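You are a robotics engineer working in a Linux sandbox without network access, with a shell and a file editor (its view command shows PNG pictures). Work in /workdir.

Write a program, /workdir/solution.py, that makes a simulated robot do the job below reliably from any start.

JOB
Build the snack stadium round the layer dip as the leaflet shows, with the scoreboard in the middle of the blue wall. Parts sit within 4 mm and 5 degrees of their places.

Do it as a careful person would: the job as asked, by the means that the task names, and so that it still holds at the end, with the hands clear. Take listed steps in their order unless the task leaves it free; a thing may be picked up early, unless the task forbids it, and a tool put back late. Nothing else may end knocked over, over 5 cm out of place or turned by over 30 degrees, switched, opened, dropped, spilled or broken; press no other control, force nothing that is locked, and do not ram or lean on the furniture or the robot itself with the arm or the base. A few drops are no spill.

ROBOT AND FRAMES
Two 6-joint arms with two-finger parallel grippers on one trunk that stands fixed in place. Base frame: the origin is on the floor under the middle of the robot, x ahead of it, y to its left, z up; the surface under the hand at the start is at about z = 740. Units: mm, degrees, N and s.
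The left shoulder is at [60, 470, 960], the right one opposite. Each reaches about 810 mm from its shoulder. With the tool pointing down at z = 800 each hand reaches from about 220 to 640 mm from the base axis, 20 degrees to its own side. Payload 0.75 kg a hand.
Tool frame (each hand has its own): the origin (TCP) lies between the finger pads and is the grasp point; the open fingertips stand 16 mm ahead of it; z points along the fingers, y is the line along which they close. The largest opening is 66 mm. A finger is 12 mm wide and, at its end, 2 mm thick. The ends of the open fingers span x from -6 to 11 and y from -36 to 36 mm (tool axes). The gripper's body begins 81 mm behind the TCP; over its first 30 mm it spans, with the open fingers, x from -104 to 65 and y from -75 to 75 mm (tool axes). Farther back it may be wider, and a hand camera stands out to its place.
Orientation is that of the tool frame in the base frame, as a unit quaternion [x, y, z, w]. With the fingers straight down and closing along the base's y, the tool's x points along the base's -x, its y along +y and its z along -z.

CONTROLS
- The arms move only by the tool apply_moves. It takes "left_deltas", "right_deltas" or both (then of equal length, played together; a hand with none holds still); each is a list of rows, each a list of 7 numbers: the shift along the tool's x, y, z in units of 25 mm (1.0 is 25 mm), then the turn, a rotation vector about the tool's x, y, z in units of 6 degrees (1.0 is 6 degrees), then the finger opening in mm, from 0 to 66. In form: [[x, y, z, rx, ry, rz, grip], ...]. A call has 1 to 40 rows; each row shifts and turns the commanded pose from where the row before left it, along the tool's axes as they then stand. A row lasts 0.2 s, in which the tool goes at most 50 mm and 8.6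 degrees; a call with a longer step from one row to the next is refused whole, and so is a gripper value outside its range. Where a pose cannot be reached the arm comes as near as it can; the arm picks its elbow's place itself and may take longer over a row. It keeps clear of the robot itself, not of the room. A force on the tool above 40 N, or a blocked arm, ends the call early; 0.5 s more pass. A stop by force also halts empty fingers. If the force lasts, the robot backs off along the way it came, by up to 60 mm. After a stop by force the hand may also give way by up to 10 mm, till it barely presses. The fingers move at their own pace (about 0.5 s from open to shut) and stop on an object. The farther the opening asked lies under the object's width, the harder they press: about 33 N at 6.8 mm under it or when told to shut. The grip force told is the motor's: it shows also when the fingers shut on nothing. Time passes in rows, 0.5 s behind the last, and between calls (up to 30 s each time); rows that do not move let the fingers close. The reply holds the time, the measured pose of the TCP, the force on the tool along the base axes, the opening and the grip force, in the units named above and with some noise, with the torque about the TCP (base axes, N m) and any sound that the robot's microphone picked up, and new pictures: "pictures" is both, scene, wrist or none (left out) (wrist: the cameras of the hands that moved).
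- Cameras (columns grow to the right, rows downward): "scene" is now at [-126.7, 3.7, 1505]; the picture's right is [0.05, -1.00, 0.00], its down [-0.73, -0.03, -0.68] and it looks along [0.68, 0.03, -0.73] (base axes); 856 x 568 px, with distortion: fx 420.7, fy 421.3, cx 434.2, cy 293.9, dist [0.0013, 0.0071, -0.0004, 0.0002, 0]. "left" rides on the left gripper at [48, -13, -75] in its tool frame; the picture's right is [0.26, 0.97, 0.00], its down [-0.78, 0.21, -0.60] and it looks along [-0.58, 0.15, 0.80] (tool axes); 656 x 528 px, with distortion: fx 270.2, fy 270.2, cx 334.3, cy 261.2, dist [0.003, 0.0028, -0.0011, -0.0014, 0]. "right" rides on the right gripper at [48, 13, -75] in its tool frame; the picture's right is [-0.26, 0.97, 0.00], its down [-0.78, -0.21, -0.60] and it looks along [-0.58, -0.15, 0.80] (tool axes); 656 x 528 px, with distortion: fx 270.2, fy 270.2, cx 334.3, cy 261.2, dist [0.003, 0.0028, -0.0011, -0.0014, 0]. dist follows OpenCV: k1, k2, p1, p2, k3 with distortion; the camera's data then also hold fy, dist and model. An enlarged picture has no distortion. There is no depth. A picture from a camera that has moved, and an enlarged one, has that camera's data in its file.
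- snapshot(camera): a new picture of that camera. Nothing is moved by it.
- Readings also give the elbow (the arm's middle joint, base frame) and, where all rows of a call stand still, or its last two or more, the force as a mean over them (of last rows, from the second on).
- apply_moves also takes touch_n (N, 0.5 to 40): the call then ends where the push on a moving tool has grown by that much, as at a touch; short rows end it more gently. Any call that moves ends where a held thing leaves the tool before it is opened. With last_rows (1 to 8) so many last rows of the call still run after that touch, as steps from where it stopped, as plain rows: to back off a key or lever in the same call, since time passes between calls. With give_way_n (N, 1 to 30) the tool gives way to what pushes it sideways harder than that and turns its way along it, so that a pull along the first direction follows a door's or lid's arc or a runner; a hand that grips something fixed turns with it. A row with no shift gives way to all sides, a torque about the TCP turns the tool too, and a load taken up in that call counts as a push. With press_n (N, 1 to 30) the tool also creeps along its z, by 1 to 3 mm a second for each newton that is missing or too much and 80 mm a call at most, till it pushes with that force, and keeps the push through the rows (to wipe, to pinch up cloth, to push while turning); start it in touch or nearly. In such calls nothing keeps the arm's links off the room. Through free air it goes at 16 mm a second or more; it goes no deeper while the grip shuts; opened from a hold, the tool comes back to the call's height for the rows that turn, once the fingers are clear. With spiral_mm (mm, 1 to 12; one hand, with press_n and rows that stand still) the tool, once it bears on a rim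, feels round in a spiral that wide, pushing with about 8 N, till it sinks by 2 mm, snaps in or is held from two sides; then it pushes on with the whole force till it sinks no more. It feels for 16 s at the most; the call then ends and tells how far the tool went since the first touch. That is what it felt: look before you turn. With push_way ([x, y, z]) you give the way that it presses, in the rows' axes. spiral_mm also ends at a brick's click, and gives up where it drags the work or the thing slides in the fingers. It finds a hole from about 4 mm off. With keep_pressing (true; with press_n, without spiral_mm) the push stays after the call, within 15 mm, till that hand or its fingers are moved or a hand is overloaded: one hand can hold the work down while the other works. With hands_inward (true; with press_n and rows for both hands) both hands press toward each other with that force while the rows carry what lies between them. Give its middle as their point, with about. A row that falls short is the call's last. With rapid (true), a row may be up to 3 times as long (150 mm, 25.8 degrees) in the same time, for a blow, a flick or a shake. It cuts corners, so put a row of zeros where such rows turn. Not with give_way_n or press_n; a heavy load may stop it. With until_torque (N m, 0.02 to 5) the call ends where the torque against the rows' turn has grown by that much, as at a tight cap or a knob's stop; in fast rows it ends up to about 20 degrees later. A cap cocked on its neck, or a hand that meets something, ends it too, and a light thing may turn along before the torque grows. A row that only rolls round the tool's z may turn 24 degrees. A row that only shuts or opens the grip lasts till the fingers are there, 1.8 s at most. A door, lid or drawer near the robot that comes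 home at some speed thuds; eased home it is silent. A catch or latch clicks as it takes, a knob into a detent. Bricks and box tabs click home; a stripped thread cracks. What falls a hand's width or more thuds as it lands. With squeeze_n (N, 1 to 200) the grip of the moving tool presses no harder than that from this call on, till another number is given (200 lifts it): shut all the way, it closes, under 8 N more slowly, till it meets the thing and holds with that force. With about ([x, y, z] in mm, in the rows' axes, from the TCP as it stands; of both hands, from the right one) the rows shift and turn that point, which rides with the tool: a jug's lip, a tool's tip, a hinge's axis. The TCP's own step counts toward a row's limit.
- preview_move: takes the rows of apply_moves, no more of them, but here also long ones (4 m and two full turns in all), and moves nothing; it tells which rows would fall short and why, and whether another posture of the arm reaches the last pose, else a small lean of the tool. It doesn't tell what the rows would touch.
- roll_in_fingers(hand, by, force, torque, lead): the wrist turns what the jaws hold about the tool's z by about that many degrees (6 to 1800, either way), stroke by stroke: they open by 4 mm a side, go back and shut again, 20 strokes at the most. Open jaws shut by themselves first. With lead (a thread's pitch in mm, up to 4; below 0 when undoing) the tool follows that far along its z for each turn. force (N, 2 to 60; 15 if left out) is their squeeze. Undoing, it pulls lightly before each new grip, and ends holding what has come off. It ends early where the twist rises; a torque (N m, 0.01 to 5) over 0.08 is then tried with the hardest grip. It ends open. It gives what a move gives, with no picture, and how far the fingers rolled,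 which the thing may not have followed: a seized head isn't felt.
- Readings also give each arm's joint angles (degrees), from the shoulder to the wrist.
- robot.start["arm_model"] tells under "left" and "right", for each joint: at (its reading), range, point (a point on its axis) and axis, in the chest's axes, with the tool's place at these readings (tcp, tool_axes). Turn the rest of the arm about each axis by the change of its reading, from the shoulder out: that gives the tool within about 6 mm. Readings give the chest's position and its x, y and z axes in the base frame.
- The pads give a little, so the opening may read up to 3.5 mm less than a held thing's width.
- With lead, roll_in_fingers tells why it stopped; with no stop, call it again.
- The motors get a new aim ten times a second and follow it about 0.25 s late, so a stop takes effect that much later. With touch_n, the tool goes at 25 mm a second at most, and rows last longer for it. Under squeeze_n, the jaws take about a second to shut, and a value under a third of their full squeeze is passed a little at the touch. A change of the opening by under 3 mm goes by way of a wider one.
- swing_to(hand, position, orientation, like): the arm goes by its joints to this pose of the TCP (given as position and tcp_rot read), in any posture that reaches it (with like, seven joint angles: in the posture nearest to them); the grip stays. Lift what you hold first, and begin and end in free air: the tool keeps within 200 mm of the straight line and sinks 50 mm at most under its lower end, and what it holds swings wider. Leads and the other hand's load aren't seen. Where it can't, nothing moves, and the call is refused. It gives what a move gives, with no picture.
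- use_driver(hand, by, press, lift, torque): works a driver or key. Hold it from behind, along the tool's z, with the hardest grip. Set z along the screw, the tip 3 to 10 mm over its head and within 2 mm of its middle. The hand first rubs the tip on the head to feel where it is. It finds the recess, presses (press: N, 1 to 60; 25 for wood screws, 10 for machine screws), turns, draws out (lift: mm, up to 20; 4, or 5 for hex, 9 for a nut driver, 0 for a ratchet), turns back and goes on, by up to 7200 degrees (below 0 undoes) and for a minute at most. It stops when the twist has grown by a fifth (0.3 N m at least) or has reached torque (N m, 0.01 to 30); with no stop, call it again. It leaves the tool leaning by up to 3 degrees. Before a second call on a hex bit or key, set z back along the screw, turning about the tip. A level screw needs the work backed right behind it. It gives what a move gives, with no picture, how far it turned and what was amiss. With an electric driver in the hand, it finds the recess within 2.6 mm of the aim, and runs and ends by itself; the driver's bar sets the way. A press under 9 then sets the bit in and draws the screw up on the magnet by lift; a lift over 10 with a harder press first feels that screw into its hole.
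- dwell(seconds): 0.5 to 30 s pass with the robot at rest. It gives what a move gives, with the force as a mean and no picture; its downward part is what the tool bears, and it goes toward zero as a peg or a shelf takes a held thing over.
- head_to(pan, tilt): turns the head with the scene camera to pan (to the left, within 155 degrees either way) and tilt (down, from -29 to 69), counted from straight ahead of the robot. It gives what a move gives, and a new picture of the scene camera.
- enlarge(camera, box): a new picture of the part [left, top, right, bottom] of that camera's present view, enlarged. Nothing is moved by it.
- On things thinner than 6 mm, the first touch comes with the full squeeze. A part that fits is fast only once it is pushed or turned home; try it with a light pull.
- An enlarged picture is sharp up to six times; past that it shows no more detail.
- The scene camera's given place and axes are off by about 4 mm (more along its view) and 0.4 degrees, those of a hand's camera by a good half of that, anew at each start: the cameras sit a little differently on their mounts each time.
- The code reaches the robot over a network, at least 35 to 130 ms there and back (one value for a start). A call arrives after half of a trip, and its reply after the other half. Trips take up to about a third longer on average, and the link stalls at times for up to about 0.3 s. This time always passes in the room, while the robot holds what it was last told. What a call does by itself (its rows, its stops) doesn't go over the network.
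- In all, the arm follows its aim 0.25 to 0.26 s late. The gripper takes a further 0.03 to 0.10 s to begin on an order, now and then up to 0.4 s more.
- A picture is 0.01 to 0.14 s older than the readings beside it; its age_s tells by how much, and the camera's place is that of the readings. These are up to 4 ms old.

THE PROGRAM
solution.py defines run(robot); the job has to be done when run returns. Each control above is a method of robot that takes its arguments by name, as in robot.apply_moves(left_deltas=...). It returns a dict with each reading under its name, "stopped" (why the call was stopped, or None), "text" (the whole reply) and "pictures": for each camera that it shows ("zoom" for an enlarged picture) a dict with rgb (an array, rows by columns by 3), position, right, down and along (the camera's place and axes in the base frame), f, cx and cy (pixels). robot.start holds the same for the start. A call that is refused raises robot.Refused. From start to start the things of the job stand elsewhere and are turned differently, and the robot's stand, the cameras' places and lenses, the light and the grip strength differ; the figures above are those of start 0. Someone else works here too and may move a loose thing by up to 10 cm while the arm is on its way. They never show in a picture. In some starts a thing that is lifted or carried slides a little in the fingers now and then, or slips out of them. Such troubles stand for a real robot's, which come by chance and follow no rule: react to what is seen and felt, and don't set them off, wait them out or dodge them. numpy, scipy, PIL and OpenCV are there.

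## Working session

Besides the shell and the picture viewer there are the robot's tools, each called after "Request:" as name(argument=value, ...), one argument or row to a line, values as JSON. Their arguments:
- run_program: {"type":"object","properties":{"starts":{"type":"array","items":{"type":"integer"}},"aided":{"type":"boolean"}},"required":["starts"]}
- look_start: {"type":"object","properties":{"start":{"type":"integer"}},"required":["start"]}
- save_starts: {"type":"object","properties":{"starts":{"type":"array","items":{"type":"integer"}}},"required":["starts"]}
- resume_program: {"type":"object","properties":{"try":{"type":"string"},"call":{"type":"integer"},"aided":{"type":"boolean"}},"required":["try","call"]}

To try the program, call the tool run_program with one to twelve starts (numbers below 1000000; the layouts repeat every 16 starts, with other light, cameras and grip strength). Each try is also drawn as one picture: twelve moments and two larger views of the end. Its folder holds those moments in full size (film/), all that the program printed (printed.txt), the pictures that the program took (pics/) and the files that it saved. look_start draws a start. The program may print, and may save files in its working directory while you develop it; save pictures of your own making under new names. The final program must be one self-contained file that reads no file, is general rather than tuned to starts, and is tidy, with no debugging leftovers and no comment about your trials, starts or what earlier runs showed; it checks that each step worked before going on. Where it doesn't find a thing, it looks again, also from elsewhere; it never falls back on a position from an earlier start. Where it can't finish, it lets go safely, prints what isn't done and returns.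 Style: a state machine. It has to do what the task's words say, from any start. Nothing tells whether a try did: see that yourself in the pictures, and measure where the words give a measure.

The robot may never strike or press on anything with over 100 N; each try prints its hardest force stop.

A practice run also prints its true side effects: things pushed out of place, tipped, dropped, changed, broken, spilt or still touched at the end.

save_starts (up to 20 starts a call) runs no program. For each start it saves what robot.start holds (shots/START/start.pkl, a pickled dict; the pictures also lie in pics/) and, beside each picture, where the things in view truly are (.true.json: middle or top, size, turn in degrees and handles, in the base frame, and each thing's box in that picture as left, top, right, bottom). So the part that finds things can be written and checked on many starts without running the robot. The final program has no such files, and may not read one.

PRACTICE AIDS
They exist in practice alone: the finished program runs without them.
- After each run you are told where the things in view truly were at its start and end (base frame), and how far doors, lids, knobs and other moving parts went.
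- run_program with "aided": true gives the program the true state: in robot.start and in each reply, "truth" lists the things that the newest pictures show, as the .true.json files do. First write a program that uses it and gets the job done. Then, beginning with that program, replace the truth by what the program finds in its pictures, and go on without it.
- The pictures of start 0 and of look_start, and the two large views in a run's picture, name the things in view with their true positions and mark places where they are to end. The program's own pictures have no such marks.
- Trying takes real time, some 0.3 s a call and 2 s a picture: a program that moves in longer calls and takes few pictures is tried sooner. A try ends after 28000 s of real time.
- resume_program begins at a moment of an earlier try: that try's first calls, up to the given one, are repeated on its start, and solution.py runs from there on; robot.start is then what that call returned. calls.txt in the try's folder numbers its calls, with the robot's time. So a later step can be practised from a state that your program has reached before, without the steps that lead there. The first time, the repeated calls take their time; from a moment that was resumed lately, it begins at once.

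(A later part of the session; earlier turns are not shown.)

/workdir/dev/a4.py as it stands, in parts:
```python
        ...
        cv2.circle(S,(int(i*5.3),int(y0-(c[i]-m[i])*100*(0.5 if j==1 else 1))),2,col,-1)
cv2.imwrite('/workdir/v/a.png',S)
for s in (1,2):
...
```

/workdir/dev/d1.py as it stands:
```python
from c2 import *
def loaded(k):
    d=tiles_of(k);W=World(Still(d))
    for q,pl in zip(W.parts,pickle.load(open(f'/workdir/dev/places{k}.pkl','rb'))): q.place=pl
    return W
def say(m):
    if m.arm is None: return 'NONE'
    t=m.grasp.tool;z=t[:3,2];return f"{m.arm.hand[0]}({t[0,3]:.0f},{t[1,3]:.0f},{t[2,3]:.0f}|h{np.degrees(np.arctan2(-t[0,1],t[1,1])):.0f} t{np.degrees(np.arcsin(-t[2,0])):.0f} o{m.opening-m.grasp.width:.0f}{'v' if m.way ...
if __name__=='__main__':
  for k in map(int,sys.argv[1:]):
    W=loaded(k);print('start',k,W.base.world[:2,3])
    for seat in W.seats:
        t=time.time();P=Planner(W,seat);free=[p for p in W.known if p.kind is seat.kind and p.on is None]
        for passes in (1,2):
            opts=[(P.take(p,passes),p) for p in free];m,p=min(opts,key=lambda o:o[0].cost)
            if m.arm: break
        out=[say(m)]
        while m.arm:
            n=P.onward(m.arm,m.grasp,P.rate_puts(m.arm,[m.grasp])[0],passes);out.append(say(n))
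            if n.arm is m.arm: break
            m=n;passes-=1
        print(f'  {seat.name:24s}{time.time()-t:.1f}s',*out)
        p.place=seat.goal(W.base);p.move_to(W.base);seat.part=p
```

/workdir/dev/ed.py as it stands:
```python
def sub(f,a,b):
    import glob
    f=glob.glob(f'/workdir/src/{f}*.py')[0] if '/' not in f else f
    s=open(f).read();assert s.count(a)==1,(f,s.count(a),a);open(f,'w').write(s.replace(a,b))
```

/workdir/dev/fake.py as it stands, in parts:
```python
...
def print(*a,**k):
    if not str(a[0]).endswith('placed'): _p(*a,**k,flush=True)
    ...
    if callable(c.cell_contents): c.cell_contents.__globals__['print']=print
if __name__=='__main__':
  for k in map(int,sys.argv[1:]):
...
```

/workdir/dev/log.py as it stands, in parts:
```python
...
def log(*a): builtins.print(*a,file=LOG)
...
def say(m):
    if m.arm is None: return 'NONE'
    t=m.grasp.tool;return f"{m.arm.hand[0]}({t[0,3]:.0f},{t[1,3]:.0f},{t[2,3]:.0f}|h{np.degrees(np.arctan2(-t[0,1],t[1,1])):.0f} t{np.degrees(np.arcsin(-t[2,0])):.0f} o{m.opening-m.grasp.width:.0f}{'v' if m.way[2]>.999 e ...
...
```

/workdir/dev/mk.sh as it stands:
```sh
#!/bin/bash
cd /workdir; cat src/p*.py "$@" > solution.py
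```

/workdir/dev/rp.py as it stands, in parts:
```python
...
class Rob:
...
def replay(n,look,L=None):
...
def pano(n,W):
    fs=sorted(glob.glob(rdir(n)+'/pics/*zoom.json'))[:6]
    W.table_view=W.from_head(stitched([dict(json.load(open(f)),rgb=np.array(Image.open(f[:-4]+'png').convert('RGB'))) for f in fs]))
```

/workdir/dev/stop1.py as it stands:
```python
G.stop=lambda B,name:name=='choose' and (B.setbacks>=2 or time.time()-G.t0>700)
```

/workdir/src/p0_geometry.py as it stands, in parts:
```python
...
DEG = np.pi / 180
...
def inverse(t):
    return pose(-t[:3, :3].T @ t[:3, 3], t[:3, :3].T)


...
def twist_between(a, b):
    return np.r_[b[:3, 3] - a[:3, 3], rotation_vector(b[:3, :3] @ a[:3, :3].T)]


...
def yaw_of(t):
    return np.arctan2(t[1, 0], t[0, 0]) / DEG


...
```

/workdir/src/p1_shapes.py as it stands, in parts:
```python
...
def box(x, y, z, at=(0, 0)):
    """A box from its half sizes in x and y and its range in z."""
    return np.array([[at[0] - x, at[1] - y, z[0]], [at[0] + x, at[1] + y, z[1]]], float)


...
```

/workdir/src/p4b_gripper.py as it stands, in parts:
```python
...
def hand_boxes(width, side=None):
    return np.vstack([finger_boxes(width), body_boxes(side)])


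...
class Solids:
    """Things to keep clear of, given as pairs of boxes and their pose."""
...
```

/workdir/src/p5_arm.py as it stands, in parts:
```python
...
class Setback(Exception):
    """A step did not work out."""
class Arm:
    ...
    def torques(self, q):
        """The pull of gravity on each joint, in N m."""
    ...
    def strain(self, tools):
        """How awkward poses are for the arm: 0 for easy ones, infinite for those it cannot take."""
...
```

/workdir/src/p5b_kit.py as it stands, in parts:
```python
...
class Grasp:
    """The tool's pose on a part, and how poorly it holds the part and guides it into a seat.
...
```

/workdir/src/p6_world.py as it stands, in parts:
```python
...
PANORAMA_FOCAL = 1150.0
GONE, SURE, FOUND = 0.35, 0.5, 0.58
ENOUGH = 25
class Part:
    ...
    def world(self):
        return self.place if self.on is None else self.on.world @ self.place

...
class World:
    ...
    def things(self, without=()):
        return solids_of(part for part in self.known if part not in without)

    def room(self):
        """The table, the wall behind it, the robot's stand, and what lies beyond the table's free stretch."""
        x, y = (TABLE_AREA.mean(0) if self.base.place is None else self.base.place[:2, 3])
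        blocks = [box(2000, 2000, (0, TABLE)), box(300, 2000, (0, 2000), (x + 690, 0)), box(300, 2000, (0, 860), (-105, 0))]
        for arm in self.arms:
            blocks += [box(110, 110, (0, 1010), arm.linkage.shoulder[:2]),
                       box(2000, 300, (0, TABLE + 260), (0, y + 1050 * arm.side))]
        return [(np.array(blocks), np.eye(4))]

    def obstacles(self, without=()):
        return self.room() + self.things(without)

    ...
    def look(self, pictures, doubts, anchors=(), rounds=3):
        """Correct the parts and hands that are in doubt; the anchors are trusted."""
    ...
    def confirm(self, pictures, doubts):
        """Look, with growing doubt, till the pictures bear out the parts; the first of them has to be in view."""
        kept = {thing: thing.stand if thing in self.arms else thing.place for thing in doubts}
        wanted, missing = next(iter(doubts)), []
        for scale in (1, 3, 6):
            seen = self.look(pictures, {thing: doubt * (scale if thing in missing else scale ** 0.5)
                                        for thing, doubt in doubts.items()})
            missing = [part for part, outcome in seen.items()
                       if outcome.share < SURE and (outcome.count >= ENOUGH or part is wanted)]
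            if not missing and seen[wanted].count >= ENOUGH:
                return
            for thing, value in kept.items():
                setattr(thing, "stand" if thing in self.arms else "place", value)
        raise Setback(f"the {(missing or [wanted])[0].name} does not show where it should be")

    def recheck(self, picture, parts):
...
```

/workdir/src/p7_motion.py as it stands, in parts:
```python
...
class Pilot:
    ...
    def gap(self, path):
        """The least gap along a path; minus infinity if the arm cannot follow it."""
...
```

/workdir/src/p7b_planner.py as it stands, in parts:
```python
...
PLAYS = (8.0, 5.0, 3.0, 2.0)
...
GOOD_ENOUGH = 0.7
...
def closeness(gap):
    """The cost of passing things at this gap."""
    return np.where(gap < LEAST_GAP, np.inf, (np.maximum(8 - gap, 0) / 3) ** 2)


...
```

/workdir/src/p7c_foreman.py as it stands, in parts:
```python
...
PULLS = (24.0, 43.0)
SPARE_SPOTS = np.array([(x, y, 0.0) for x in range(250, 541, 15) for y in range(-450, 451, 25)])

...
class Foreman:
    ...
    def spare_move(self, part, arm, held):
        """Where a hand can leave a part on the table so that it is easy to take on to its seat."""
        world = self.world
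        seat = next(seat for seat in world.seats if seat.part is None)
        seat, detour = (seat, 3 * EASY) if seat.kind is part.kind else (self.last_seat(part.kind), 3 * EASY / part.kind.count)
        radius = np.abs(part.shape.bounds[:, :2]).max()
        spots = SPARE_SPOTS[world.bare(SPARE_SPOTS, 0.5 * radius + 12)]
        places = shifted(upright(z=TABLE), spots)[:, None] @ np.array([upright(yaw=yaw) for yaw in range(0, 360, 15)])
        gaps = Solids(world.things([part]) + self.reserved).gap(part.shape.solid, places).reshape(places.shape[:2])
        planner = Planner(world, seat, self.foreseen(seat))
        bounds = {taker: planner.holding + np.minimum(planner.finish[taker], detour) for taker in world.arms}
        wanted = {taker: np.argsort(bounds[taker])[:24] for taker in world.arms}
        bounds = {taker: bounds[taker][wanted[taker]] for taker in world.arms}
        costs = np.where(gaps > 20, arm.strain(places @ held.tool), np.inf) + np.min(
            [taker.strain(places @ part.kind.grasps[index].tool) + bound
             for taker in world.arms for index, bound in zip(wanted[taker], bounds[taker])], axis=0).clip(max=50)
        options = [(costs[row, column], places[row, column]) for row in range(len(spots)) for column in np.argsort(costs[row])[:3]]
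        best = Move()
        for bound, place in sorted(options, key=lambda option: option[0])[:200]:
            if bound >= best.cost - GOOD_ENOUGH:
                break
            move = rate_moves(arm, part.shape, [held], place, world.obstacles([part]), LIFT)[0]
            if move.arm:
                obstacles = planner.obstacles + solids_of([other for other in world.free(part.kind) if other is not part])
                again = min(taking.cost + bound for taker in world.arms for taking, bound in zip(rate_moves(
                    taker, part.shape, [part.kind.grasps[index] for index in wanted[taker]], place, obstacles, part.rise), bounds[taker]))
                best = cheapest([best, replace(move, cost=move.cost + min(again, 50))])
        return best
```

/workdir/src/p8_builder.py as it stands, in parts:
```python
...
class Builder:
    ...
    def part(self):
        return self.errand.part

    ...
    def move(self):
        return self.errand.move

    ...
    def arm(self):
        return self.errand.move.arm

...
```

```bash
cd /workdir/dev; cat > edit.py <<'EOF'
from ed import sub
sub('p6','box(300, 2000, (0, 860), (-105, 0))','box(300, 2000, (0, 848), (-117, 0))')
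sub('p7c','for x in range(250, 541, 15) for y in range(-450, 451, 25)','for x in range(250, 581, 15) for y in range(-500, 651, 25)')
sub('p7c','''        gaps = Solids(world.things([part]) + self.reserved).gap(part.shape.solid, places).reshape(places.shape[:2])
''','''        gaps = Solids(world.things([part]) + self.reserved).gap(part.shape.solid, places)
        room = Solids(world.obstacles([part])).gap(hand_boxes(held.width + 2 * PLAYS[1], arm.side), places @ held.tool)
        crowding = (closeness((gaps - 8) / 2) + closeness(room)).reshape(places.shape[:2])
''')
sub('p7c','costs = np.where(gaps > 20, arm.strain(places @ held.tool), np.inf) + np.min(','costs = crowding + arm.strain(places @ held.tool) + np.min(')
sub('p7c','''        options = [(costs[row, column], places[row, column]) for row in range(len(spots)) for column in np.argsort(costs[row])[:3]]
''','''        options = [(row, column) for row in range(len(spots)) for column in np.argsort(costs[row])[:4]]
''')
sub('p7c','''        for bound, place in sorted(options, key=lambda option: option[0])[:200]:
            if bound >= best.cost - GOOD_ENOUGH:
                break
''','''        for option in sorted(options, key=costs.__getitem__)[:200]:
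            if costs[option] >= best.cost - GOOD_ENOUGH:
                break
            place = places[option]
''')
sub('p7c','cost=move.cost + min(again, 50))','cost=move.cost + crowding[option] + min(again, 50))')
sub('p6','''        kept = {thing: thing.stand if thing in self.arms else thing.place for thing in doubts}
        wanted, missing = next(iter(doubts)), []
        for scale in (1, 3, 6):
            seen = self.look(pictures, {thing: doubt * (scale if thing in missing else scale ** 0.5)
                                        for thing, doubt in doubts.items()})
            missing = [part for part, outcome in seen.items()
                       if outcome.share < SURE and (outcome.count >= ENOUGH or part is wanted)]
            if not missing and seen[wanted].count >= ENOUGH:
                return
            for thing, value in kept.items():
                setattr(thing, "stand" if thing in self.arms else "place", value)
        raise Setback(f"the {(missing or [wanted])[0].name} does not show where it should be")
''','''        wanted, prior, best, unclear = next(iter(doubts)), self.beliefs(doubts), None, []
        for scale in (1, 2.5, 6):
            seen = self.look(pictures, {thing: doubt * (scale if thing in unclear else scale ** 0.3)
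                                        for thing, doubt in doubts.items()})
            shares = {part: outcome.share * (outcome.count >= ENOUGH) for part, outcome in seen.items()
                      if outcome.count >= ENOUGH or part is wanted}
            if best is None or sum(shares.values()) / len(shares) > sum(best[0].values()) / len(best[0]) + 0.03:
                best = shares, self.beliefs(doubts), self.sights
            self.believe(prior)
            unclear = [part for part, share in best[0].items() if share < CLEAR]
            if not unclear:
                break
        shares, outcome, self.sights = best
        worst = min(shares, key=shares.get)
        if shares[worst] < SURE:
            raise Setback(f"the {worst.name} does not show where it should be")
        self.believe(outcome)

    def beliefs(self, things):
        return {thing: thing.stand if thing in self.arms else thing.place for thing in things}

    def believe(self, beliefs):
        for thing, value in beliefs.items():
            setattr(thing, "stand" if thing in self.arms else "place", value)
''')
sub('p6','GONE, SURE, FOUND = 0.35, 0.5, 0.58','GONE, SURE, FOUND, CLEAR = 0.35, 0.5, 0.58, 0.8')
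EOF
python3 edit.py; cat > f1.py <<'EOF'
from rp import *
B,P,D=replay(13,3);W=B.world;pano(13,W);part=list(D)[0];arm=W.arms[0]
p0=part.place;W.confirm(P,D);print(twist_between(p0,part.place),[(s.agreement,s.count) for s in W.sights])
t=time.time();m=B.foreman.spare_move(part,arm,Grasp(inverse(part.place),18,2,2));print(say(m),m.place[:3,3],yaw_of(m.place),time.time()-t)
EOF
python3 f1.py; export OMP_NUM_THREADS=1; (UPTO=dish python3 fake.py 7 6 14 > /tmp/fa.txt &) ; UPTO=dish python3 fake.py 5 9 3; cat /tmp/fa.txt
```

```text
[-11.92   1.49   6.93  -0.02  -0.01  -0.04] [(np.float64(0.9218731803389666), 115), (np.float64(0.9148393466270048), 161)]
l(44,-0,49|h177 t34 o16v)2.1 [520. 650. 740.] -59.99999999999999 1.4593877792358398
start 5
    72 dip dish[ 357. -405.]->dip dish [3s] r(-72,0,57|h-90 t-0 o16v)0.6  
== 5 sim 72 calls 23 pics 6 cpu 4
start 9
    72 corner post[310.  52.]->aside [16s] l(0,0,36|h-0 t-0 o16v)0.0  [4s] l(0,0,36|h-0 t-0 o16v)0.1 (array([280.,  75.]), 0) 
   101 base[498. -69.]->drag[-39.  -9.  -4.] [0s] r(60,-125,31|h180 t-0 o16v)0.7  
   130 dip dish[ 354. -351.]->dip dish [3s] r(-72,0,57|h-90 t-0 o16v)0.6  
== 9 sim 130 calls 49 pics 25 cpu 25
start 3
    72 corner post[295.  89.]->aside [16s] l(0,0,36|h180 t-0 o16v)0.0  [3s] l(0,0,36|h180 t-0 o16v)0.4 (array([280., 150.]), 0) 
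   103 base[482. -20.]->drag[-39.  -9.  -4.] [0s] r(60,-125,31|h180 t-0 o16v)0.7  
   134 dip dish[ 344. -369.]->dip dish [3s] r(-72,0,57|h-90 t-0 o16v)0.6  
== 3 sim 134 calls 49 pics 25 cpu 24
start 7
    71 scoreboard[658.  96.]->aside [4s] l(29,6,49|h-130 t35 o16z)10.7 pinch [2s] l(31,-0,49|h180 t35 o16v)1.9 (array([490., 525.]), 90) 
   102 dip dish[ 319. -309.]->dip dish [4s] r(72,0,57|h90 t-0 o16v)0.6  
== 7 sim 102 calls 37 pics 20 cpu 11
start 6
    72 dip dish[ 350. -339.]->dip dish [4s] r(72,0,57|h-90 t-0 o16v)1.1  
== 6 sim 72 calls 23 pics 6 cpu 5
start 14
    71 dip dish[ 311. -335.]->dip dish [6s] r(72,0,57|h-90 t-0 o16v)0.6  
== 14 sim 71 calls 23 pics 6 cpu 7
```

```bash
cd /workdir/dev; echo "G.stop=lambda B,name:name=='choose' and (B.setbacks>=3 or time.time()-G.t0>1000)" > stop1.py; ./mk.sh dev/log.py dev/stop1.py
```

```text
(no output)
```

Request:
run_program(
  starts=[14,9],
)

```text
start 14: the program ran to its end; ended at 525 s after 347 calls; force stops 0; side effects: none; picture: runs/014_start14/film.png
truly, at the start (base frame, mm): stadium base middle [426.0, -12.0, 750.0], turned -91.0 degrees; layer dip dish middle [312.0, -339.0, 770.0], turned -83.0 degrees; red snack tray middle [422.0, -344.0, 761.0], turned -89.0 degrees; blue snack tray middle [487.0, -325.0, 761.0], turned -90.0 degrees; white snack tray middle [556.0, -282.0, 761.0], turned -96.0 degrees; black snack tray middle [567.0, -422.0, 761.0], turned -91.0 degrees; red stadium wall middle [496.0, 436.0, 778.0], turned -13.0 degrees; blue stadium wall middle [488.0, 401.0, 778.0], turned -13.0 degrees; white stadium wall middle [480.0, 366.0, 778.0], turned -13.0 degrees; white stadium wall middle [471.0, 331.0, 778.0], turned -13.0 degrees; corner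 post middle [337.0, 543.0, 782.0], turned 57.0 degrees; corner post middle [299.0, 305.0, 782.0], turned 80.0 degrees; corner post middle [607.0, 98.0, 782.0], turned 131.0 degrees; corner post middle [302.0, 450.0, 782.0], turned -61.0 degrees; goal post middle [293.0, 237.0, 808.0], turned -87.0 degrees; orange pennant middle [460.0, 222.0, 792.0], turned -87.0 degrees
truly, at the end (base frame, mm): stadium base middle [433.0, -9.0, 750.0], turned -90.0 degrees; layer dip dish middle [432.0, -9.0, 779.0], turned 90.0 degrees; red snack tray middle [424.0, -344.0, 761.0], turned -89.0 degrees; blue snack tray middle [354.0, -125.0, 782.0], turned -54.0 degrees; white snack tray middle [556.0, -282.0, 761.0], turned -96.0 degrees; black snack tray middle [567.0, -422.0, 761.0], turned -91.0 degrees; red stadium wall middle [496.0, 436.0, 778.0], turned -13.0 degrees; blue stadium wall middle [488.0, 401.0, 778.0], turned -13.0 degrees; white stadium wall middle [480.0, 366.0, 778.0], turned -13.0 degrees; white stadium wall middle [471.0, 331.0, 778.0], turned -13.0 degrees; corner post middle [337.0, 543.0, 782.0], turned 57.0 degrees; corner post middle [299.0, 305.0, 782.0], turned 80.0 degrees; corner post middle [607.0, 98.0, 782.0], turned 131.0 degrees; corner post middle [302.0, 450.0, 782.0], turned -61.0 degrees; goal post middle [293.0, 237.0, 808.0], turned -87.0 degrees; orange pennant middle [460.0, 222.0, 792.0], turned -87.0 degrees
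[331 L45] ALIGN: the right arm cannot reach that far
[335 L46] RECOVER: the right arm cannot reach that far
[337 L46] RECOVER: the right arm cannot reach that far
[339 L46] RECOVER: the right arm cannot reach that far
[341 L46] RECOVER: the right arm cannot reach that far
[343 L46] RECOVER: the right arm cannot reach that far
[345 L46] RECOVER: the right arm cannot reach that far
[347 L46] RECOVER: the right arm cannot reach that far
[347 L46] Not done: blue tray, red tray, white tray, black tray, left goal post, right goal post, far left corner post, far right corner post, near left corner post, near right corner post, blue wall, red wall, left white wall, right white wall, scoreboard, left pennant, right pennant
seats 1 calls 347 real 898

start 9: the program ran to its end; ended at 746 s after 518 calls; force stops 0; side effects: stadium goal1 is still touched; picture: runs/014_start9/film.png
truly, at the start (base frame, mm): stadium base middle [499.0, -63.0, 750.0], turned -92.0 degrees; layer dip dish middle [357.0, -345.0, 770.0], turned -89.0 degrees; red snack tray middle [461.0, -431.0, 761.0], turned -91.0 degrees; blue snack tray middle [532.0, -390.0, 761.0], turned -88.0 degrees; white snack tray middle [603.0, -333.0, 761.0], turned -90.0 degrees; black snack tray middle [618.0, -451.0, 761.0], turned -88.0 degrees; red stadium wall middle [501.0, 402.0, 778.0], turned -3.0 degrees; blue stadium wall middle [499.0, 366.0, 778.0], turned -3.0 degrees; white stadium wall middle [497.0, 330.0, 778.0], turned -3.0 degrees; white stadium wall middle [496.0, 294.0, 778.0], turned -3.0 degrees; corner post middle [296.0, -32.0, 782.0], turned 88.0 degrees; corner post middle [310.0, 58.0, 782.0], turned 99.0 degrees; corner post middle [527.0, 498.0, 782.0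], turned -15.0 degrees; corner post middle [327.0, 270.0, 782.0], turned -80.0 degrees; goal post middle [324.0, 188.0, 808.0], turned -91.0 degrees; orange pennant middle [490.0, 161.0, 792.0], turned -91.0 degrees
truly, at the end (base frame, mm): stadium base middle [465.0, -74.0, 750.0], turned -96.0 degrees; layer dip dish middle [466.0, -73.0, 779.0], turned -96.0 degrees; red snack tray middle [382.0, -64.0, 770.0], turned -96.0 degrees; blue snack tray middle [549.0, -81.0, 770.0], turned -96.0 degrees; white snack tray middle [478.0, 54.0, 770.0], turned -6.0 degrees; black snack tray middle [452.0, -200.0, 770.0], turned 174.0 degrees; red stadium wall middle [501.0, 402.0, 778.0], turned -3.0 degrees; blue stadium wall middle [499.0, 366.0, 778.0], turned -3.0 degrees; white stadium wall middle [497.0, 330.0, 778.0], turned -3.0 degrees; white stadium wall middle [496.0, 294.0, 778.0], turned -3.0 degrees; corner post middle [296.0, -32.0, 782.0], turned 88.0 degrees; corner post middle [281.0, 78.0, 782.0], turned 90.0 degrees; corner post middle [327.0, 270.0, 782.0], turned -80.0 degrees; goal post middle [324.0, 188.0, 808.0], turned -91.0 degrees; orange pennant middle [490.0, 161.0, 792.0], turned -91.0 degrees; goal post middle [438.0, 56.0, 944.0], turned -96.0 degrees
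[147 L21] LIFT: the right arm stopped: stopped in row 9 (right hand): the held thing left the tool; the commanded pose is now the measured one
[154 L23] CARRY: the blue tray does not show where it should be
[433 L70] ALIGN: the goal post does not show where it should be
[450 L74] GRASP: the right arm cannot reach that far
[488 L82] ALIGN: the left arm cannot reach that far
[494 L84] CARRY: the left arm cannot reach that far
[500 L86] CARRY: the left arm cannot reach that far
[506 L88] CARRY: the left arm cannot reach that far
[512 L90] CARRY: the left arm cannot reach that far
[518 L92] CARRY: the left arm cannot reach that far
[518 L92] Not done: left goal post, right goal post, far left corner post, far right corner post, near left corner post, near right corner post, blue wall, red wall, left white wall, right white wall, scoreboard, left pennant, right pennant
seats 5 calls 518 real 1219
```

```bash
cd /workdir/runs/014_start14; sed -n '/CHOOSE/,$p' log.txt | cut -c1-250 | sed 's/ F \[[^]]*\]//' | head -75
```

```text
  CHOOSE call 35 t109 real 187
ERRAND dip dish[ 311. -335.]->dip dish cpu4 r(72,0,57|h90 t-0 o16v)0.6
  APPROACH call 35 t109 real 191
      r n33 miss [ 0.  -0.4  0.3 -0.3 -0.2  1.3]
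    L1 x1 0.1s dip dish 0.88x260/0.92x260 [-0.1 -0.   0.  -0.2  0.3 -0.2] | r[-1.1 -0.2 -0.2]w21.1c[-0.7 -0.4  0.1] 
  GRASP call 39 t122 real 206
      r n7 miss [ 1.3 -1.7  0.3 -0.  -0.2 -0.5]
    L2 x1 0.1s dip dish 0.77x255/0.91x260 [-0.   0.1  0.2  0.  -0.1  0.1] | r[-0.6  0.2  0.3]w21.1c[-0.8 -0.5 -0.2] 
      r n3 miss [ 0.3 -0.6  1.4  0.2 -0.1 -0.2]
      r n3 miss [ 0.3  1.8  0.8  0.2 -0.3  0.2]
      r n7 miss [ 0.1 -0.8  0.3  0.2 -0.1 -0. ]
      r n3 miss [-0.4 -1.1 -1.7 -0.   0.2 -0. ]
      r n3 miss [ 0.5  1.2 -0.2 -0.1  0.1 -0.1]
  LIFT call 48 t132 real 221
      r n8 miss [-2.3 -0.3 -0.9 -0.3  0.2 -0.2]
    L3 x1 0.1s dip dish 0.79x168/0.93x173 [-0.7 -1.3  1.8  1.3 -0.2 -0. ] | r[ 0.2 -0.4 -0.4]w4.6c[-0.9 -0.1 -0.1] 
  ROUTE call 51 t134 real 228
   route r(72,0,57|h90 t-0 o16v)0.3 [425.4  -9.  749. ]
  CARRY call 51 t134 real 228
      r n46 miss [ -1.1  -2.5 -11.6  -1.5   0.8  -0.4]
    L4 x1 0.1s dip dish 0.88x172/0.90x260 [ 0.  -2.5  6.8  2.8  1.7 -0.4] | base 0.92x201/0.98x260 [ 0.1  0.   0.   0.   0.  -0. ] | r[ 1.1 -0.1 -0.4]w5.2c[ 0.1 -0.2  0.1] ERR[  6.7  -0.9 119.3  -2.9  -4.3   0. ]
  ROUTE call 55 t145 real 250
   route r(73,-3,60|h90 t2 o16v)0.1 [425.5  -8.9 749. ]
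  CARRY call 55 t145 real 250
      r n7 miss [  0.4  -3.2 -11.   -1.2   0.9   0.1]
    L5 x1 0.1s dip dish 0.86x172/0.90x260 [-0.   0.   0.1 -0.   0.1 -0. ] | base 0.95x208/0.98x260 [0. 0. 0. 0. 0. 0.] | r[ 0.9 -0.1 -0.4]w5.2c[ 0.  -0.1 -0.1] ERR[  4.6   0.  126.9  -1.2  -1.2   0.1]
      r n14 miss [ 1.4 -2.5 -4.1 -0.4  0.4 -0.1]
    L6 x1 0.1s dip dish 0.87x172/0.92x260 [-0.  -0.1  0.   0.1 -0.1 -0.1] | base 0.87x152/0.96x260 [0.1 0.1 0.  0.  0.  0. ] | r[0.  0.1 0.3]w5.2c[-0.1  0.   0.2] ERR[ 2.8  1.3 19.7 -0.3 -0.4 -0.2]
  ALIGN call 61 t150 real 265
      r n4 miss [-0.3 -0.8 -2.8 -0.5  0.3 -0.2] [ 1.4 10.2 12. ]
      r n3 miss [-0.7 -0.6 -2.9  0.1  0.1 -0.1] [ 0.8 11.6 12.1]
      r n3 miss [-0.4  0.2 -0.4  0.   0.1 -0.1] [ 0.4 14.1 14.2]
    L7 x1 0.1s dip dish 0.88x189/0.91x260 [ 0.  -2.3  2.8  2.3  0.1  0. ] | base 0.91x152/0.93x260 [ 0. -0.  0.  0.  0. -0.] | r[ 0.3 -0.1 -0.1]w5.7c[ 0.  -0.  -0.1] ERR[ 2.  -0.1 11.2 -0.2 -2.3 -0.2]
      r n6 miss [-0.6 -0.3 -5.3 -0.5  0.2 -0. ] [0.9 7.6 9.3]
      r n4 miss [-0.5 -0.6 -5.  -0.1  0.2 -0.2] [0.8 9.1 9.7]
      r n4 miss [-0.7  0.3 -3.2 -0.1  0.3  0.1] [ 1.1 10.7 11.5]
      r n3 miss [-1.2 -0.9 -2.9 -0.4  0.3  0. ] [ 1.5 10.4 11.7]
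      r n3 miss [ 0.5  1.  -1.1  0.1 -0.2 -0. ] [ 1.  13.3 13.7]
      r n3 miss [-1.  -0.5 -2.4 -0.2  0.2  0.1] [ 1.4 11.5 12.2]
    L8 x1 0.1s dip dish 0.86x188/0.92x260 [ 0.1  0.  -0.1  0.   0.  -0. ] | base 0.90x151/0.93x260 [-0.  -0.1  0.   0.   0.   0. ] | r[-0.1 -0.1 -0. ]w5.7c[-0.  -0.  -0.3] ERR[ 0.8 -1.5 11.8 -0.2 -0.3  0.1]
      r n3 miss [-1.1 -1.7 -2.1 -0.4  0.3  0.1] [ 2.3 11.2 12.6]
      r n3 miss [ 0.7  1.4  1.5  0.3  0.1 -0.1] [ 1.7 15.9 16.8]
      r n3 miss [ 0.5  1.4  1.2  0.2 -0.  -0.1] [ 1.7 15.7 16.3]
      r n3 miss [ 0.9 -0.4 -1.   0.2 -0.1 -0.2] [ 1.4 13.5 14. ]
      r n3 miss [-0.5 -1.5  0.3 -0.4  0.2 -0.1] [ 2.  13.4 14.9]
      r n3 miss [-0.1  0.5  0.5  0.1 -0.1  0.4] [ 1.1 14.9 15.2]
  PUSH call 80 t170 real 304
      r n1 miss [-0.5 -1.  -1.9 -0.1  0.1 -0.3] [ 1.4  9.6 10.1]
      r n1 miss [-1.  -0.9 -2.9 -0.2  0.2 -0.2] [1.3 5.3 6.2]
      r n1 miss [-1.  -1.2 -3.4 -0.3  0.3 -0.1] [1.7 1.4 2.8]
      r n1 miss [-0.7 -0.8 -0.  -0.2  0.3 -0.3] [1.3 2.1 3.1]
      r n1 miss [-0.4 -0.8 -0.3 -0.3  0.4 -0.2] [ 1.4 -1.6 -0.1]
    L9 x1 0.1s dip dish 0.87x183/0.92x260 [ 0.4  0.5 -0.6 -0.4  0.2 -0.2] | base 0.87x140/0.90x260 [-0.3 -0.2  0.   0.   0.  -0.1] | r[-0.   0.2  0.1]w5.5c[ 0.  -0.1 -0.3] ERR[ 0.3 -0.7 -0.1 -0.6  0.2  0.1]
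  RELEASE call 87 t174 real 314
      r n9 miss [-1.3  2.5  1.6  0.6 -0.2 -0.2]
    L10 x1 0.2s dip dish 0.87x260/0.92x260 [ 0.1  0.1  0.  -0.  -0.2 -0.1] | base 0.84x260/0.89x260 [-0. -0.  0.  0.  0. -0.] | r[-0.3  0.  -0. ]w20.6c[ 0.3 -0.2 -0.2] ERR[ 0.4 -0.6 -0.1 -0.6 -0.  -0. ]
>>> dip dish: placed
  CHOOSE call 92 t178 real 324
ERRAND blue tray[ 487. -323.]->blue tray cpu2 r(-15,0,39|h-0 t20 o6v)9.0
  APPROACH call 92 t178 real 326
      r n21 miss [ 2.5 -0.9  4.6 -0.2 -0.6 -0.4]
    L11 x1 0.1s blue tray 0.82x144/0.92x260 [ 0.2  0.4  0.5 -0.1 -0.6 -0.3] | r[ 1.8 -0.2 -0.1]w51.6c[-0.5  0.4 -0. ] 
  GRASP call 96 t186 real 337
      r n8 miss [-0.8 -0.  -1.   0.1 -0.  -0.2]
    L12 x1 0.1s blue tray 0.84x182/0.90x242 [-0.1  0.2  0.2  0.1 -0.   0.1] | r[-0.2  0.  -0.7]w51.6c[-0.3  0.3  0.1] 
      r n3 miss [ 1.5 -0.5  2.5 -0.4 -0.2 -0. ]
      r n3 miss [ 0.4  0.4  0.3 -0.1 -0.1  0.5]
      r n7 miss [-0.6  1.   1.4  0.2 -0.2  0.1]
      r n3 miss [-1.8  0.4 -2.4  0.   0.3 -0.3]
      r n3 miss [ 0.3  0.3 -0.3  0.2  0.1 -0.1]
  LIFT call 105 t197 real 353
      r n9 miss [ 1.  -1.   0.5 -0.2 -0.2 -0.2]
    L13 x1 0.1s blue tray 0.84x145/0.93x244 [-0.2 -0.  -0.2  0.   0.4 -0.2] | r[-0.6 -0.4  0.4]w45.1c[-0.6  0.2  0.2] 
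  ROUTE call 108 t200 real 363
   route r(-15,0,39|h-0 t20 o4z)4.8 [509.3 -10.9 749. ]
```

```bash
cd /workdir; cat > dev/sl.sh <<'EOF'
#!/bin/bash
# sl.sh run from to : compact log
sed -n "/$2/,/$3/p" /workdir/runs/$1/log.txt | sed -E 's/ F \[[^]]*\]//; s/c\[[^]]*\] ?//g; s/ call ([0-9]+) t[0-9]+ real [0-9]+/ \1/; s/ x([0-9]) [0-9.]+s/ x\1/; s/miss \[ *([^ ]+) +([^ ]+) +([^ ]+) [^]]*\]/m \1 \2 \3/; s/ +/ /g; s/\[ /[/g; s/([0-9])\. /\1 /g; s/-0 /0 /g; s/ \]/]/g' | awk '/^ [lr] n/{printf "%s;", $0; p=1; next} {if(p)print ""; p=0; print}'
EOF
chmod +x dev/sl.sh; dev/sl.sh 014_start14 "ROUTE call 108" "RECOVER" | cut -c1-330 | awk 'NR<=22 || NR>110'
```

```text
 ROUTE 108
 route r(-15,0,39|h0 t20 o4z)4.8 [509.3 -10.9 749]
 CARRY 108
 r n20 m -0.1 -1.2 -16.5;
 L14 x1 blue tray 0.77x151/0.93x248 [-0.2 0.3 -0.2 -0.5 -0.3 0.2] | base 0.74x162/0.88x260 [-0.3 0 0 0 0 0] | r[-0.3 0.3 0.3]w45.1ERR[-3.9 3.7 123.9 1.6 0.7 0.2]
 r n14 m 0.4 -0.4 0.5;
 L15 x1 blue tray 0.87x147/0.86x222 [0.3 -0.3 0.1 0.4 0.1 -0.1] | base 0.36x30/0.85x260 [0.2 0.1 0 0 0 0] | r[-0.5 0.3 0.1]w45.1ERR[-1 0 24.1 -0.3 0.7 -0.2]
 ALIGN 114
 r n5 m -0.5 -0.8 -3.8 [1.4 9.9 11.3]; r n3 m -1.3 -0.9 -4.9 [1.8 9.3 9.8]; r n4 m -1 -1 -2.4 [1.3 11.7 12.5]; r n3 m -0.6 -0.5 -1.2 [1.2 12.7 13.7]; r n3 m -0.5 1.4 0.7 [1.7 14.8 15.8]; r n3 m -0.1 0.2 -2.1 [0.5 12.2 12.5];
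 L16 x1 blue tray 0.85x149/0.87x222 [0 -0.2 0.2 0.2 0.1 -0.1] | base 0.81x80/0.85x260 [0.1 0 0 0 0 0] | r[0.3 0 0.2]w45.1ERR[0.2 -0.3 12.4 -0.1 0.3 -0.4]
 r n3 m -0.6 -0.7 -1.5 [1.2 12.6 13.2]; r n3 m 0.1 0.4 1.5 [0.5 15.9 16];
 PUSH 124
 r n1 m -0.1 0 -0.9 [0.3 11.9 12.1]; r n1 m 0.2 -0.8 0.2 [0.8 10 10.2]; r n1 m 1 1 0.4 [1.7 7 7.9]; r n1 m -0.4 0 -0.9 [0.5 2.9 3.1]; r n1 m 1.2 1.3 1.4 [1.6 2 2.9]; r n1 m 1.3 1.6 4.1 [1.9 1.4 2.9]; r n1 m 1.3 1.6 7.1 [1.9 1.3 3];
 L17 x1 blue tray 0.79x143/0.96x147 [0.3 -0.1 0.2 0.1 0.9 0.1] | base 0.80x95/0.86x260 [0.5 0.4 0 0 0 0.1] | r[-0.3 -0.4 0.4]w45.1ERR[0.8 -0.8 2.3 -0.3 0.5 -0.4]
 r n1 m 1.4 1.9 4 [2.2 1.7 3]; r n1 m 1.7 2.2 6.9 [2.9 1 3.8];
 L18 x1 blue tray 0.76x143/0.97x146 [0.5 -0.1 0.1 0.2 1.3 0] | base 0.81x94/0.86x260 [1.1 1 0 0 0 0.1] | r[0 -0.3 0]w45.1ERR[0.8 -1.1 2.1 -0.5 0.5 -0.4]
 r n1 m 0.9 1.3 4.3 [1.7 2 2.6]; r n1 m 1.5 1.7 7.3 [2.3 1.6 3.4];
 L19 x1 blue tray 0.77x142/0.97x139 [0.4 0 0 0.1 0.9 -0.1] | base 0.82x94/0.86x260 [0.7 0.7 0 0 0 0.1] | r[-0.2 -0.1 0]w45.1ERR[0.7 -0.9 2.3 -0.5 0.6 -0.4]
 r n6 m 1.8 -0.6 4.1 [3.6 22 23.7];
 L20 x1 blue tray 0.84x142/0.86x211 [0 0 -0.3 -0.1 -0.2 0] | base 0.39x23/0.85x260 [0 0 0 0 0 0.] | r[-0.1 0.1 -0.2]w45.1ERR[0.3 -3 23 -0.9 0.2 -0.3]
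 ALIGN 144
 r n5 m 1.5 -1.4 -0.1 [2.5 14 14.8]; r n3 m 0 2.8 -0.1 [3.2 14 14.8]; r n3 m 2.2 2.5 2 [2.7 16.1 17]; r n3 m 2.8 1.7 1 [3.4 14.9 16.2]; r n3 m 2.1 0.5 1 [2.6 14.8 16.3]; r n4 m 1.5 0.6 0.7 [2 14.9 15.6];
```

```bash
cd /workdir; cat > dev/vl.py <<'EOF'
import cv2,sys,glob,numpy as np
d=glob.glob(f'/workdir/runs/{sys.argv[1]}*')[0];s=float(sys.argv[2])
ims=[cv2.imread(f'{d}/L{int(n):03d}.jpg') for n in sys.argv[3:]]
w=max(i.shape[1] for i in ims);im=np.vstack([np.pad(i,((0,0),(0,w-i.shape[1]),(0,0))) for i in ims])
cv2.imwrite('/workdir/v/a.jpg',cv2.resize(im,None,fx=s,fy=s,interpolation=cv2.INTER_AREA))
EOF
python3 dev/vl.py 014_start14 1 18;  dev/sl.sh 014_start9 "CHOOSE" "XXX" | grep -E "ERRAND|>>>|RELEASE|PUSH|route" | cut -c1-100 | head -50 | tr '\n' '|'
```

```text
ERRAND corner post[310 52.]->aside cpu13 l(0,0,36|h180 t0 o16v)0.0| route l(0,0,36|h180 t0 o16v)0.1 [280 75 740.]| PUSH 60| RELEASE 63|ERRAND base[498 -69.]->drag cpu0 r(60,-125,31|h180 t0 o16v)0.7|ERRAND dip dish[354 -350.]->dip dish cpu2 r(-72,0,57|h-90 t0 o16v)0.6| route r(-72,0,57|h-90 t0 o16v)0.3 [462.4 -80 749]| route r(-73,1,63|h-90 t2 o16v)0.1 [462.4 -80 749]| PUSH 121| RELEASE 128|>>> dip dish: placed|ERRAND blue tray[531 -399.]->blue tray cpu3 r(-15,0,43|h0 t10 o16v)6.6|>>> LIFT: the right arm stopped: stopped in row 9 (right hand): the held thing left the tool; the co| route r(-15,0,43|h0 t10 o6z)4.7 [546.1 -88.8 749]|>>> CARRY: the blue tray does not show where it should be|ERRAND blue tray[529 -401.]->blue tray cpu2 r(-30,0,43|h0 t10 o16z)6.9| route r(-30,0,43|h0 t10 o4z)4.1 [545.9 -88.9 749]| PUSH 201| RELEASE 210|>>> blue tray: placed|ERRAND red tray[458 -438.]->red tray cpu5 r(0,0,39|h0 t10 o16z)4.1| route r(0,0,39|h0 t10 o6v)3.4 [379 -71.2 749]| PUSH 247| RELEASE 255|>>> red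 tray: placed|ERRAND white tray[601 -341.]->white tray cpu12 r(-30,0,33|h180 t-30 o16z)13.9| route l(30,0,39|h180 t30 o16z)12.9 [350 90 892.]| route l(30,0,39|h180 t30 o10v)1.3 [475.9 46.3 749]| PUSH 315| RELEASE 323|>>> white tray: placed|ERRAND black tray[617 -460.]->black tray cpu3 r(0,0,39|h0 t0 o16v)1.8| route r(0,0,39|h0 t0 o10v)1.1 [449.3 -206.2 749]| PUSH 365| RELEASE 373|>>> black tray: placed|ERRAND goal post[424 181.]->left goal post cpu2 l(0,-27,106|h90 t20 o16v)6.1| route l(2,-32,97|h87 t27 o16v)4.2 [472.1 9.5 749]|>>> ALIGN: the goal post does not show where it should be| route r(0,27,106|h-90 t80 o16z)19.9 [353.6 92.9 891.5]|>>> GRASP: the right arm cannot reach that far| route l(0,-27,106|h90 t20 o16v)4.0 [472.6 9.5 749]| route l(0,-27,106|h90 t20 o16v)4.0 [472.5 9.4 749]| route l(0,-27,106|h90 t20 o16z)4.0 [472.5 9.5 749]| PUSH 479|>>> ALIGN: the left arm cannot reach that far| route l(0,-27,106|h90 t20 o16v)4.0 [472.7 9.5 749]|>>> CARRY: the left arm cannot reach that far| route l(0,-27,106|h90 t20 o16v)4.0 [472.5 9.3 749]|>>> CARRY: the left arm cannot reach that far|
```

View /workdir/v/a.jpg

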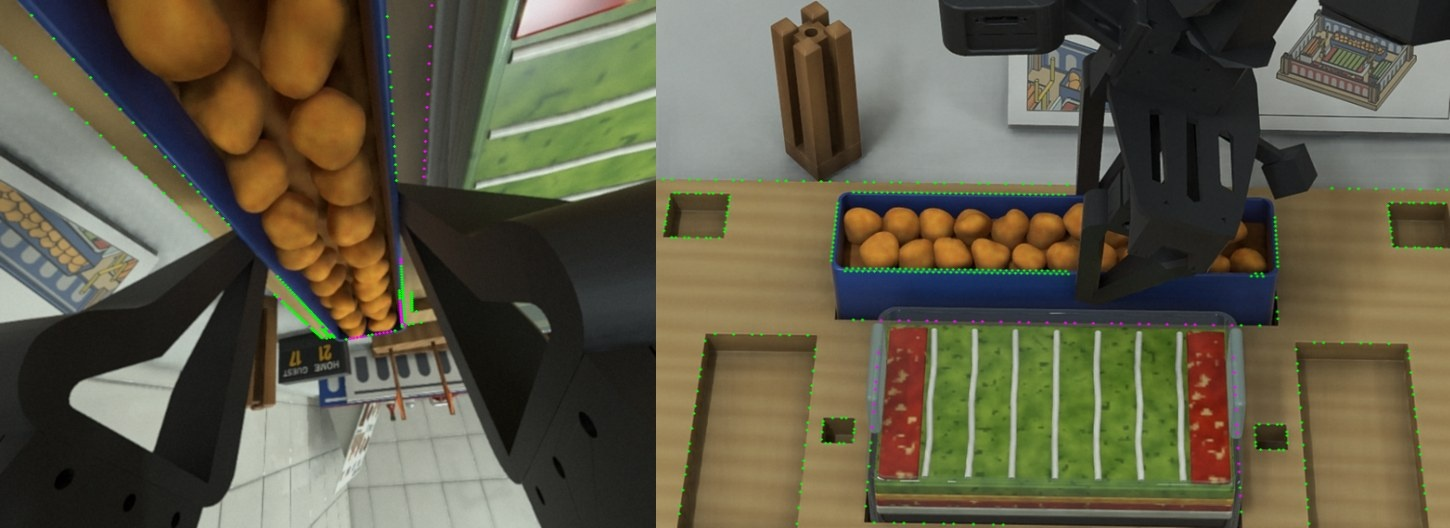

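```bash
cd /workdir/dev; cat > g1.py <<'EOF'
from rp import *
for d in ('014_start14','014_start9'):
    L=pickle.load(open(f'/workdir/runs/{d}/log.pkl','rb'));W=World(Rob(L['start']))
    if d.endswith('14'):
      for c,st,h,aims,q0,q1,load,t,F,le in L['sends']:
        if 61<c<80 and h=='right':
            a=W.arms[1];a.load=load
            print(c,len(aims),'daim',((aims[-1]-last)/DEG).round(2),'dq',((q1-q0)/DEG).round(2),'e',((aims[-1]-q1)/DEG).round(2))
        last=aims[-1]
      print(a.torques(q1))
EOF
python3 g1.py
```

```text
62 4 daim [ 0.48  0.89  0.62  0.1  -1.47  0.  ] dq [ 0.24  0.8   0.29  0.01 -1.03  0.19] e [ 0.37 -0.94  0.19  0.4  -1.03 -0.01]
63 3 daim [ 0.   -1.95  0.33  0.16 -0.44 -0.05] dq [-0.05 -0.41  0.84  0.3  -1.05 -0.27] e [ 0.42 -2.48 -0.32  0.26 -0.42  0.22]
64 3 daim [ 0.   -0.05 -1.27 -0.22  0.89  0.  ] dq [ 0.08 -0.03 -0.49 -0.13  0.59  0.13] e [ 0.34 -2.51 -1.1   0.16 -0.12  0.09]
67 6 daim [-0.85 -1.16  3.05  1.95 -3.22 -1.59] dq [-0.51 -0.49  2.07  1.56 -2.79 -1.47] e [-0.   -3.18 -0.12  0.55 -0.55 -0.04]
68 4 daim [-0.11 -0.23  0.2   0.29  0.   -0.19] dq [-0.15 -0.23  0.39  0.41 -0.44 -0.16] e [ 0.04 -3.18 -0.31  0.43 -0.11 -0.07]
69 4 daim [ 0.33  0.   -0.98 -0.36  0.41 -0.09] dq [ 0.08 -0.04 -0.3  -0.02  0.39 -0.16] e [ 0.29 -3.13 -1.    0.09 -0.09  0.01]
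70 3 daim [-0.27  0.    0.79 -0.1   0.    0.  ] dq [ 0.02 -0.15  0.2  -0.21  0.12  0.17] e [-0.   -2.99 -0.41  0.2  -0.2  -0.16]
71 3 daim [-0.07  0.   -0.69  0.34 -0.4   0.08] dq [ 0.01 -0.06 -0.22  0.03 -0.32 -0.  ] e [-0.08 -2.92 -0.87  0.52 -0.29 -0.09]
72 3 daim [-0.08  0.    0.59  0.09  0.43 -0.17] dq [-0.03 -0.03  0.32  0.09  0.1  -0.16] e [-0.13 -2.89 -0.61  0.51  0.04 -0.1 ]
75 3 daim [-0.07 -0.   -0.43  0.06  0.    0.  ] dq [-0.09 -0.05  0.02 -0.02  0.22 -0.09] e [-0.11 -2.84 -1.06  0.59 -0.18 -0.02]
76 3 daim [ 0.42  0.   -0.2   0.09 -0.29  0.38] dq [-0.02 -0.06 -0.59  0.37  0.05  0.04] e [ 0.33 -2.78 -0.67  0.31 -0.52  0.33]
77 3 daim [ 0.06  0.    0.47 -0.39 -0.27  0.  ] dq [ 0.07 -0.01  0.08 -0.15 -0.12  0.11] e [ 0.32 -2.76 -0.28  0.06 -0.67  0.21]
78 3 daim [-0.46  0.    0.32 -0.14 -0.11  0.  ] dq [-0.14 -0.    0.46 -0.06 -0.46 -0.02] e [ 0.01 -2.76 -0.43 -0.02 -0.32  0.23]
79 3 daim [ 0.43  0.   -0.39 -0.08  0.71  0.  ] dq [ 0.11 -0.05 -0.23 -0.28  0.9   0.19] e [ 0.33 -2.72 -0.59  0.18 -0.51  0.04]
[ 0.    8.87  3.3  -0.78  0.44  0.  ]
```

```bash
cd /workdir/dev; cat > g2.py <<'EOF'
from rp import *
import matplotlib;matplotlib.use('Agg');import matplotlib.pyplot as plt
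def rows(dirs):
  out=[]
  for d in dirs:
    L=pickle.load(open(f'/workdir/runs/{d}/log.pkl','rb'));W=World(Rob(L['start']));last={}
    for c,st,h,aims,q0,q1,load,t,F,le in L['sends']:
        a=W.arms[h=='right'];a.load=0;A=np.vstack([last.get(h,aims[0]),aims]);last[h]=aims[-1]
        if st in('PUSH','RELEASE','DRAG','RECOVER') and len(aims)<5: continue
        dA=np.diff(A,axis=0);k=np.array([np.sign(next((x for x in dA[::-1,j] if abs(x)>1e-4),0)) for j in range(6)])
        t0=a.torques(q1);a.load=1;t1=a.torques(q1)-t0
        out.append(dict(d=d,h=h,e=(aims[-1]-q1)/DEG,way=k,dq=(q1-q0)/DEG,t0=t0,t1=t1,load=load,n=len(aims),st=st,c=c,F=F))
  return out
if __name__=='__main__':
  R=rows(sys.argv[1:]);f,ax=plt.subplots(2,3,figsize=(15,9))
  for j,x in enumerate(ax.ravel()):
    for r in R:
        if r['dq'][j]*r['way'][j]>0.25:
            x.plot(r['t0'][j] if j not in(0,5) else r['t0'][1]+np.random.rand()*.1,r['e'][j],'^' if r['way'][j]>0 else 'v',color='k' if r['load']==0 else 'r' if r['load']>.2 else 'b' if r['load']>.1 else 'c' if r['load']>.05 else 'g',mfc='none' if r['d']==sys.argv[1] else None,ms=5)
    x.grid();x.set_title(str(j))
  plt.tight_layout();plt.savefig('/workdir/v/a.png',dpi=90)
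EOF
python3 g2.py 014_start14 014_start9
```

```text
Traceback (most recent call last):
  File "/workdir/dev/g2.py", line 2, in <module>
    import matplotlib;matplotlib.use('Agg');import matplotlib.pyplot as plt
    ^^^^^^^^^^^^^^^^^
ModuleNotFoundError: No module named 'matplotlib'
```

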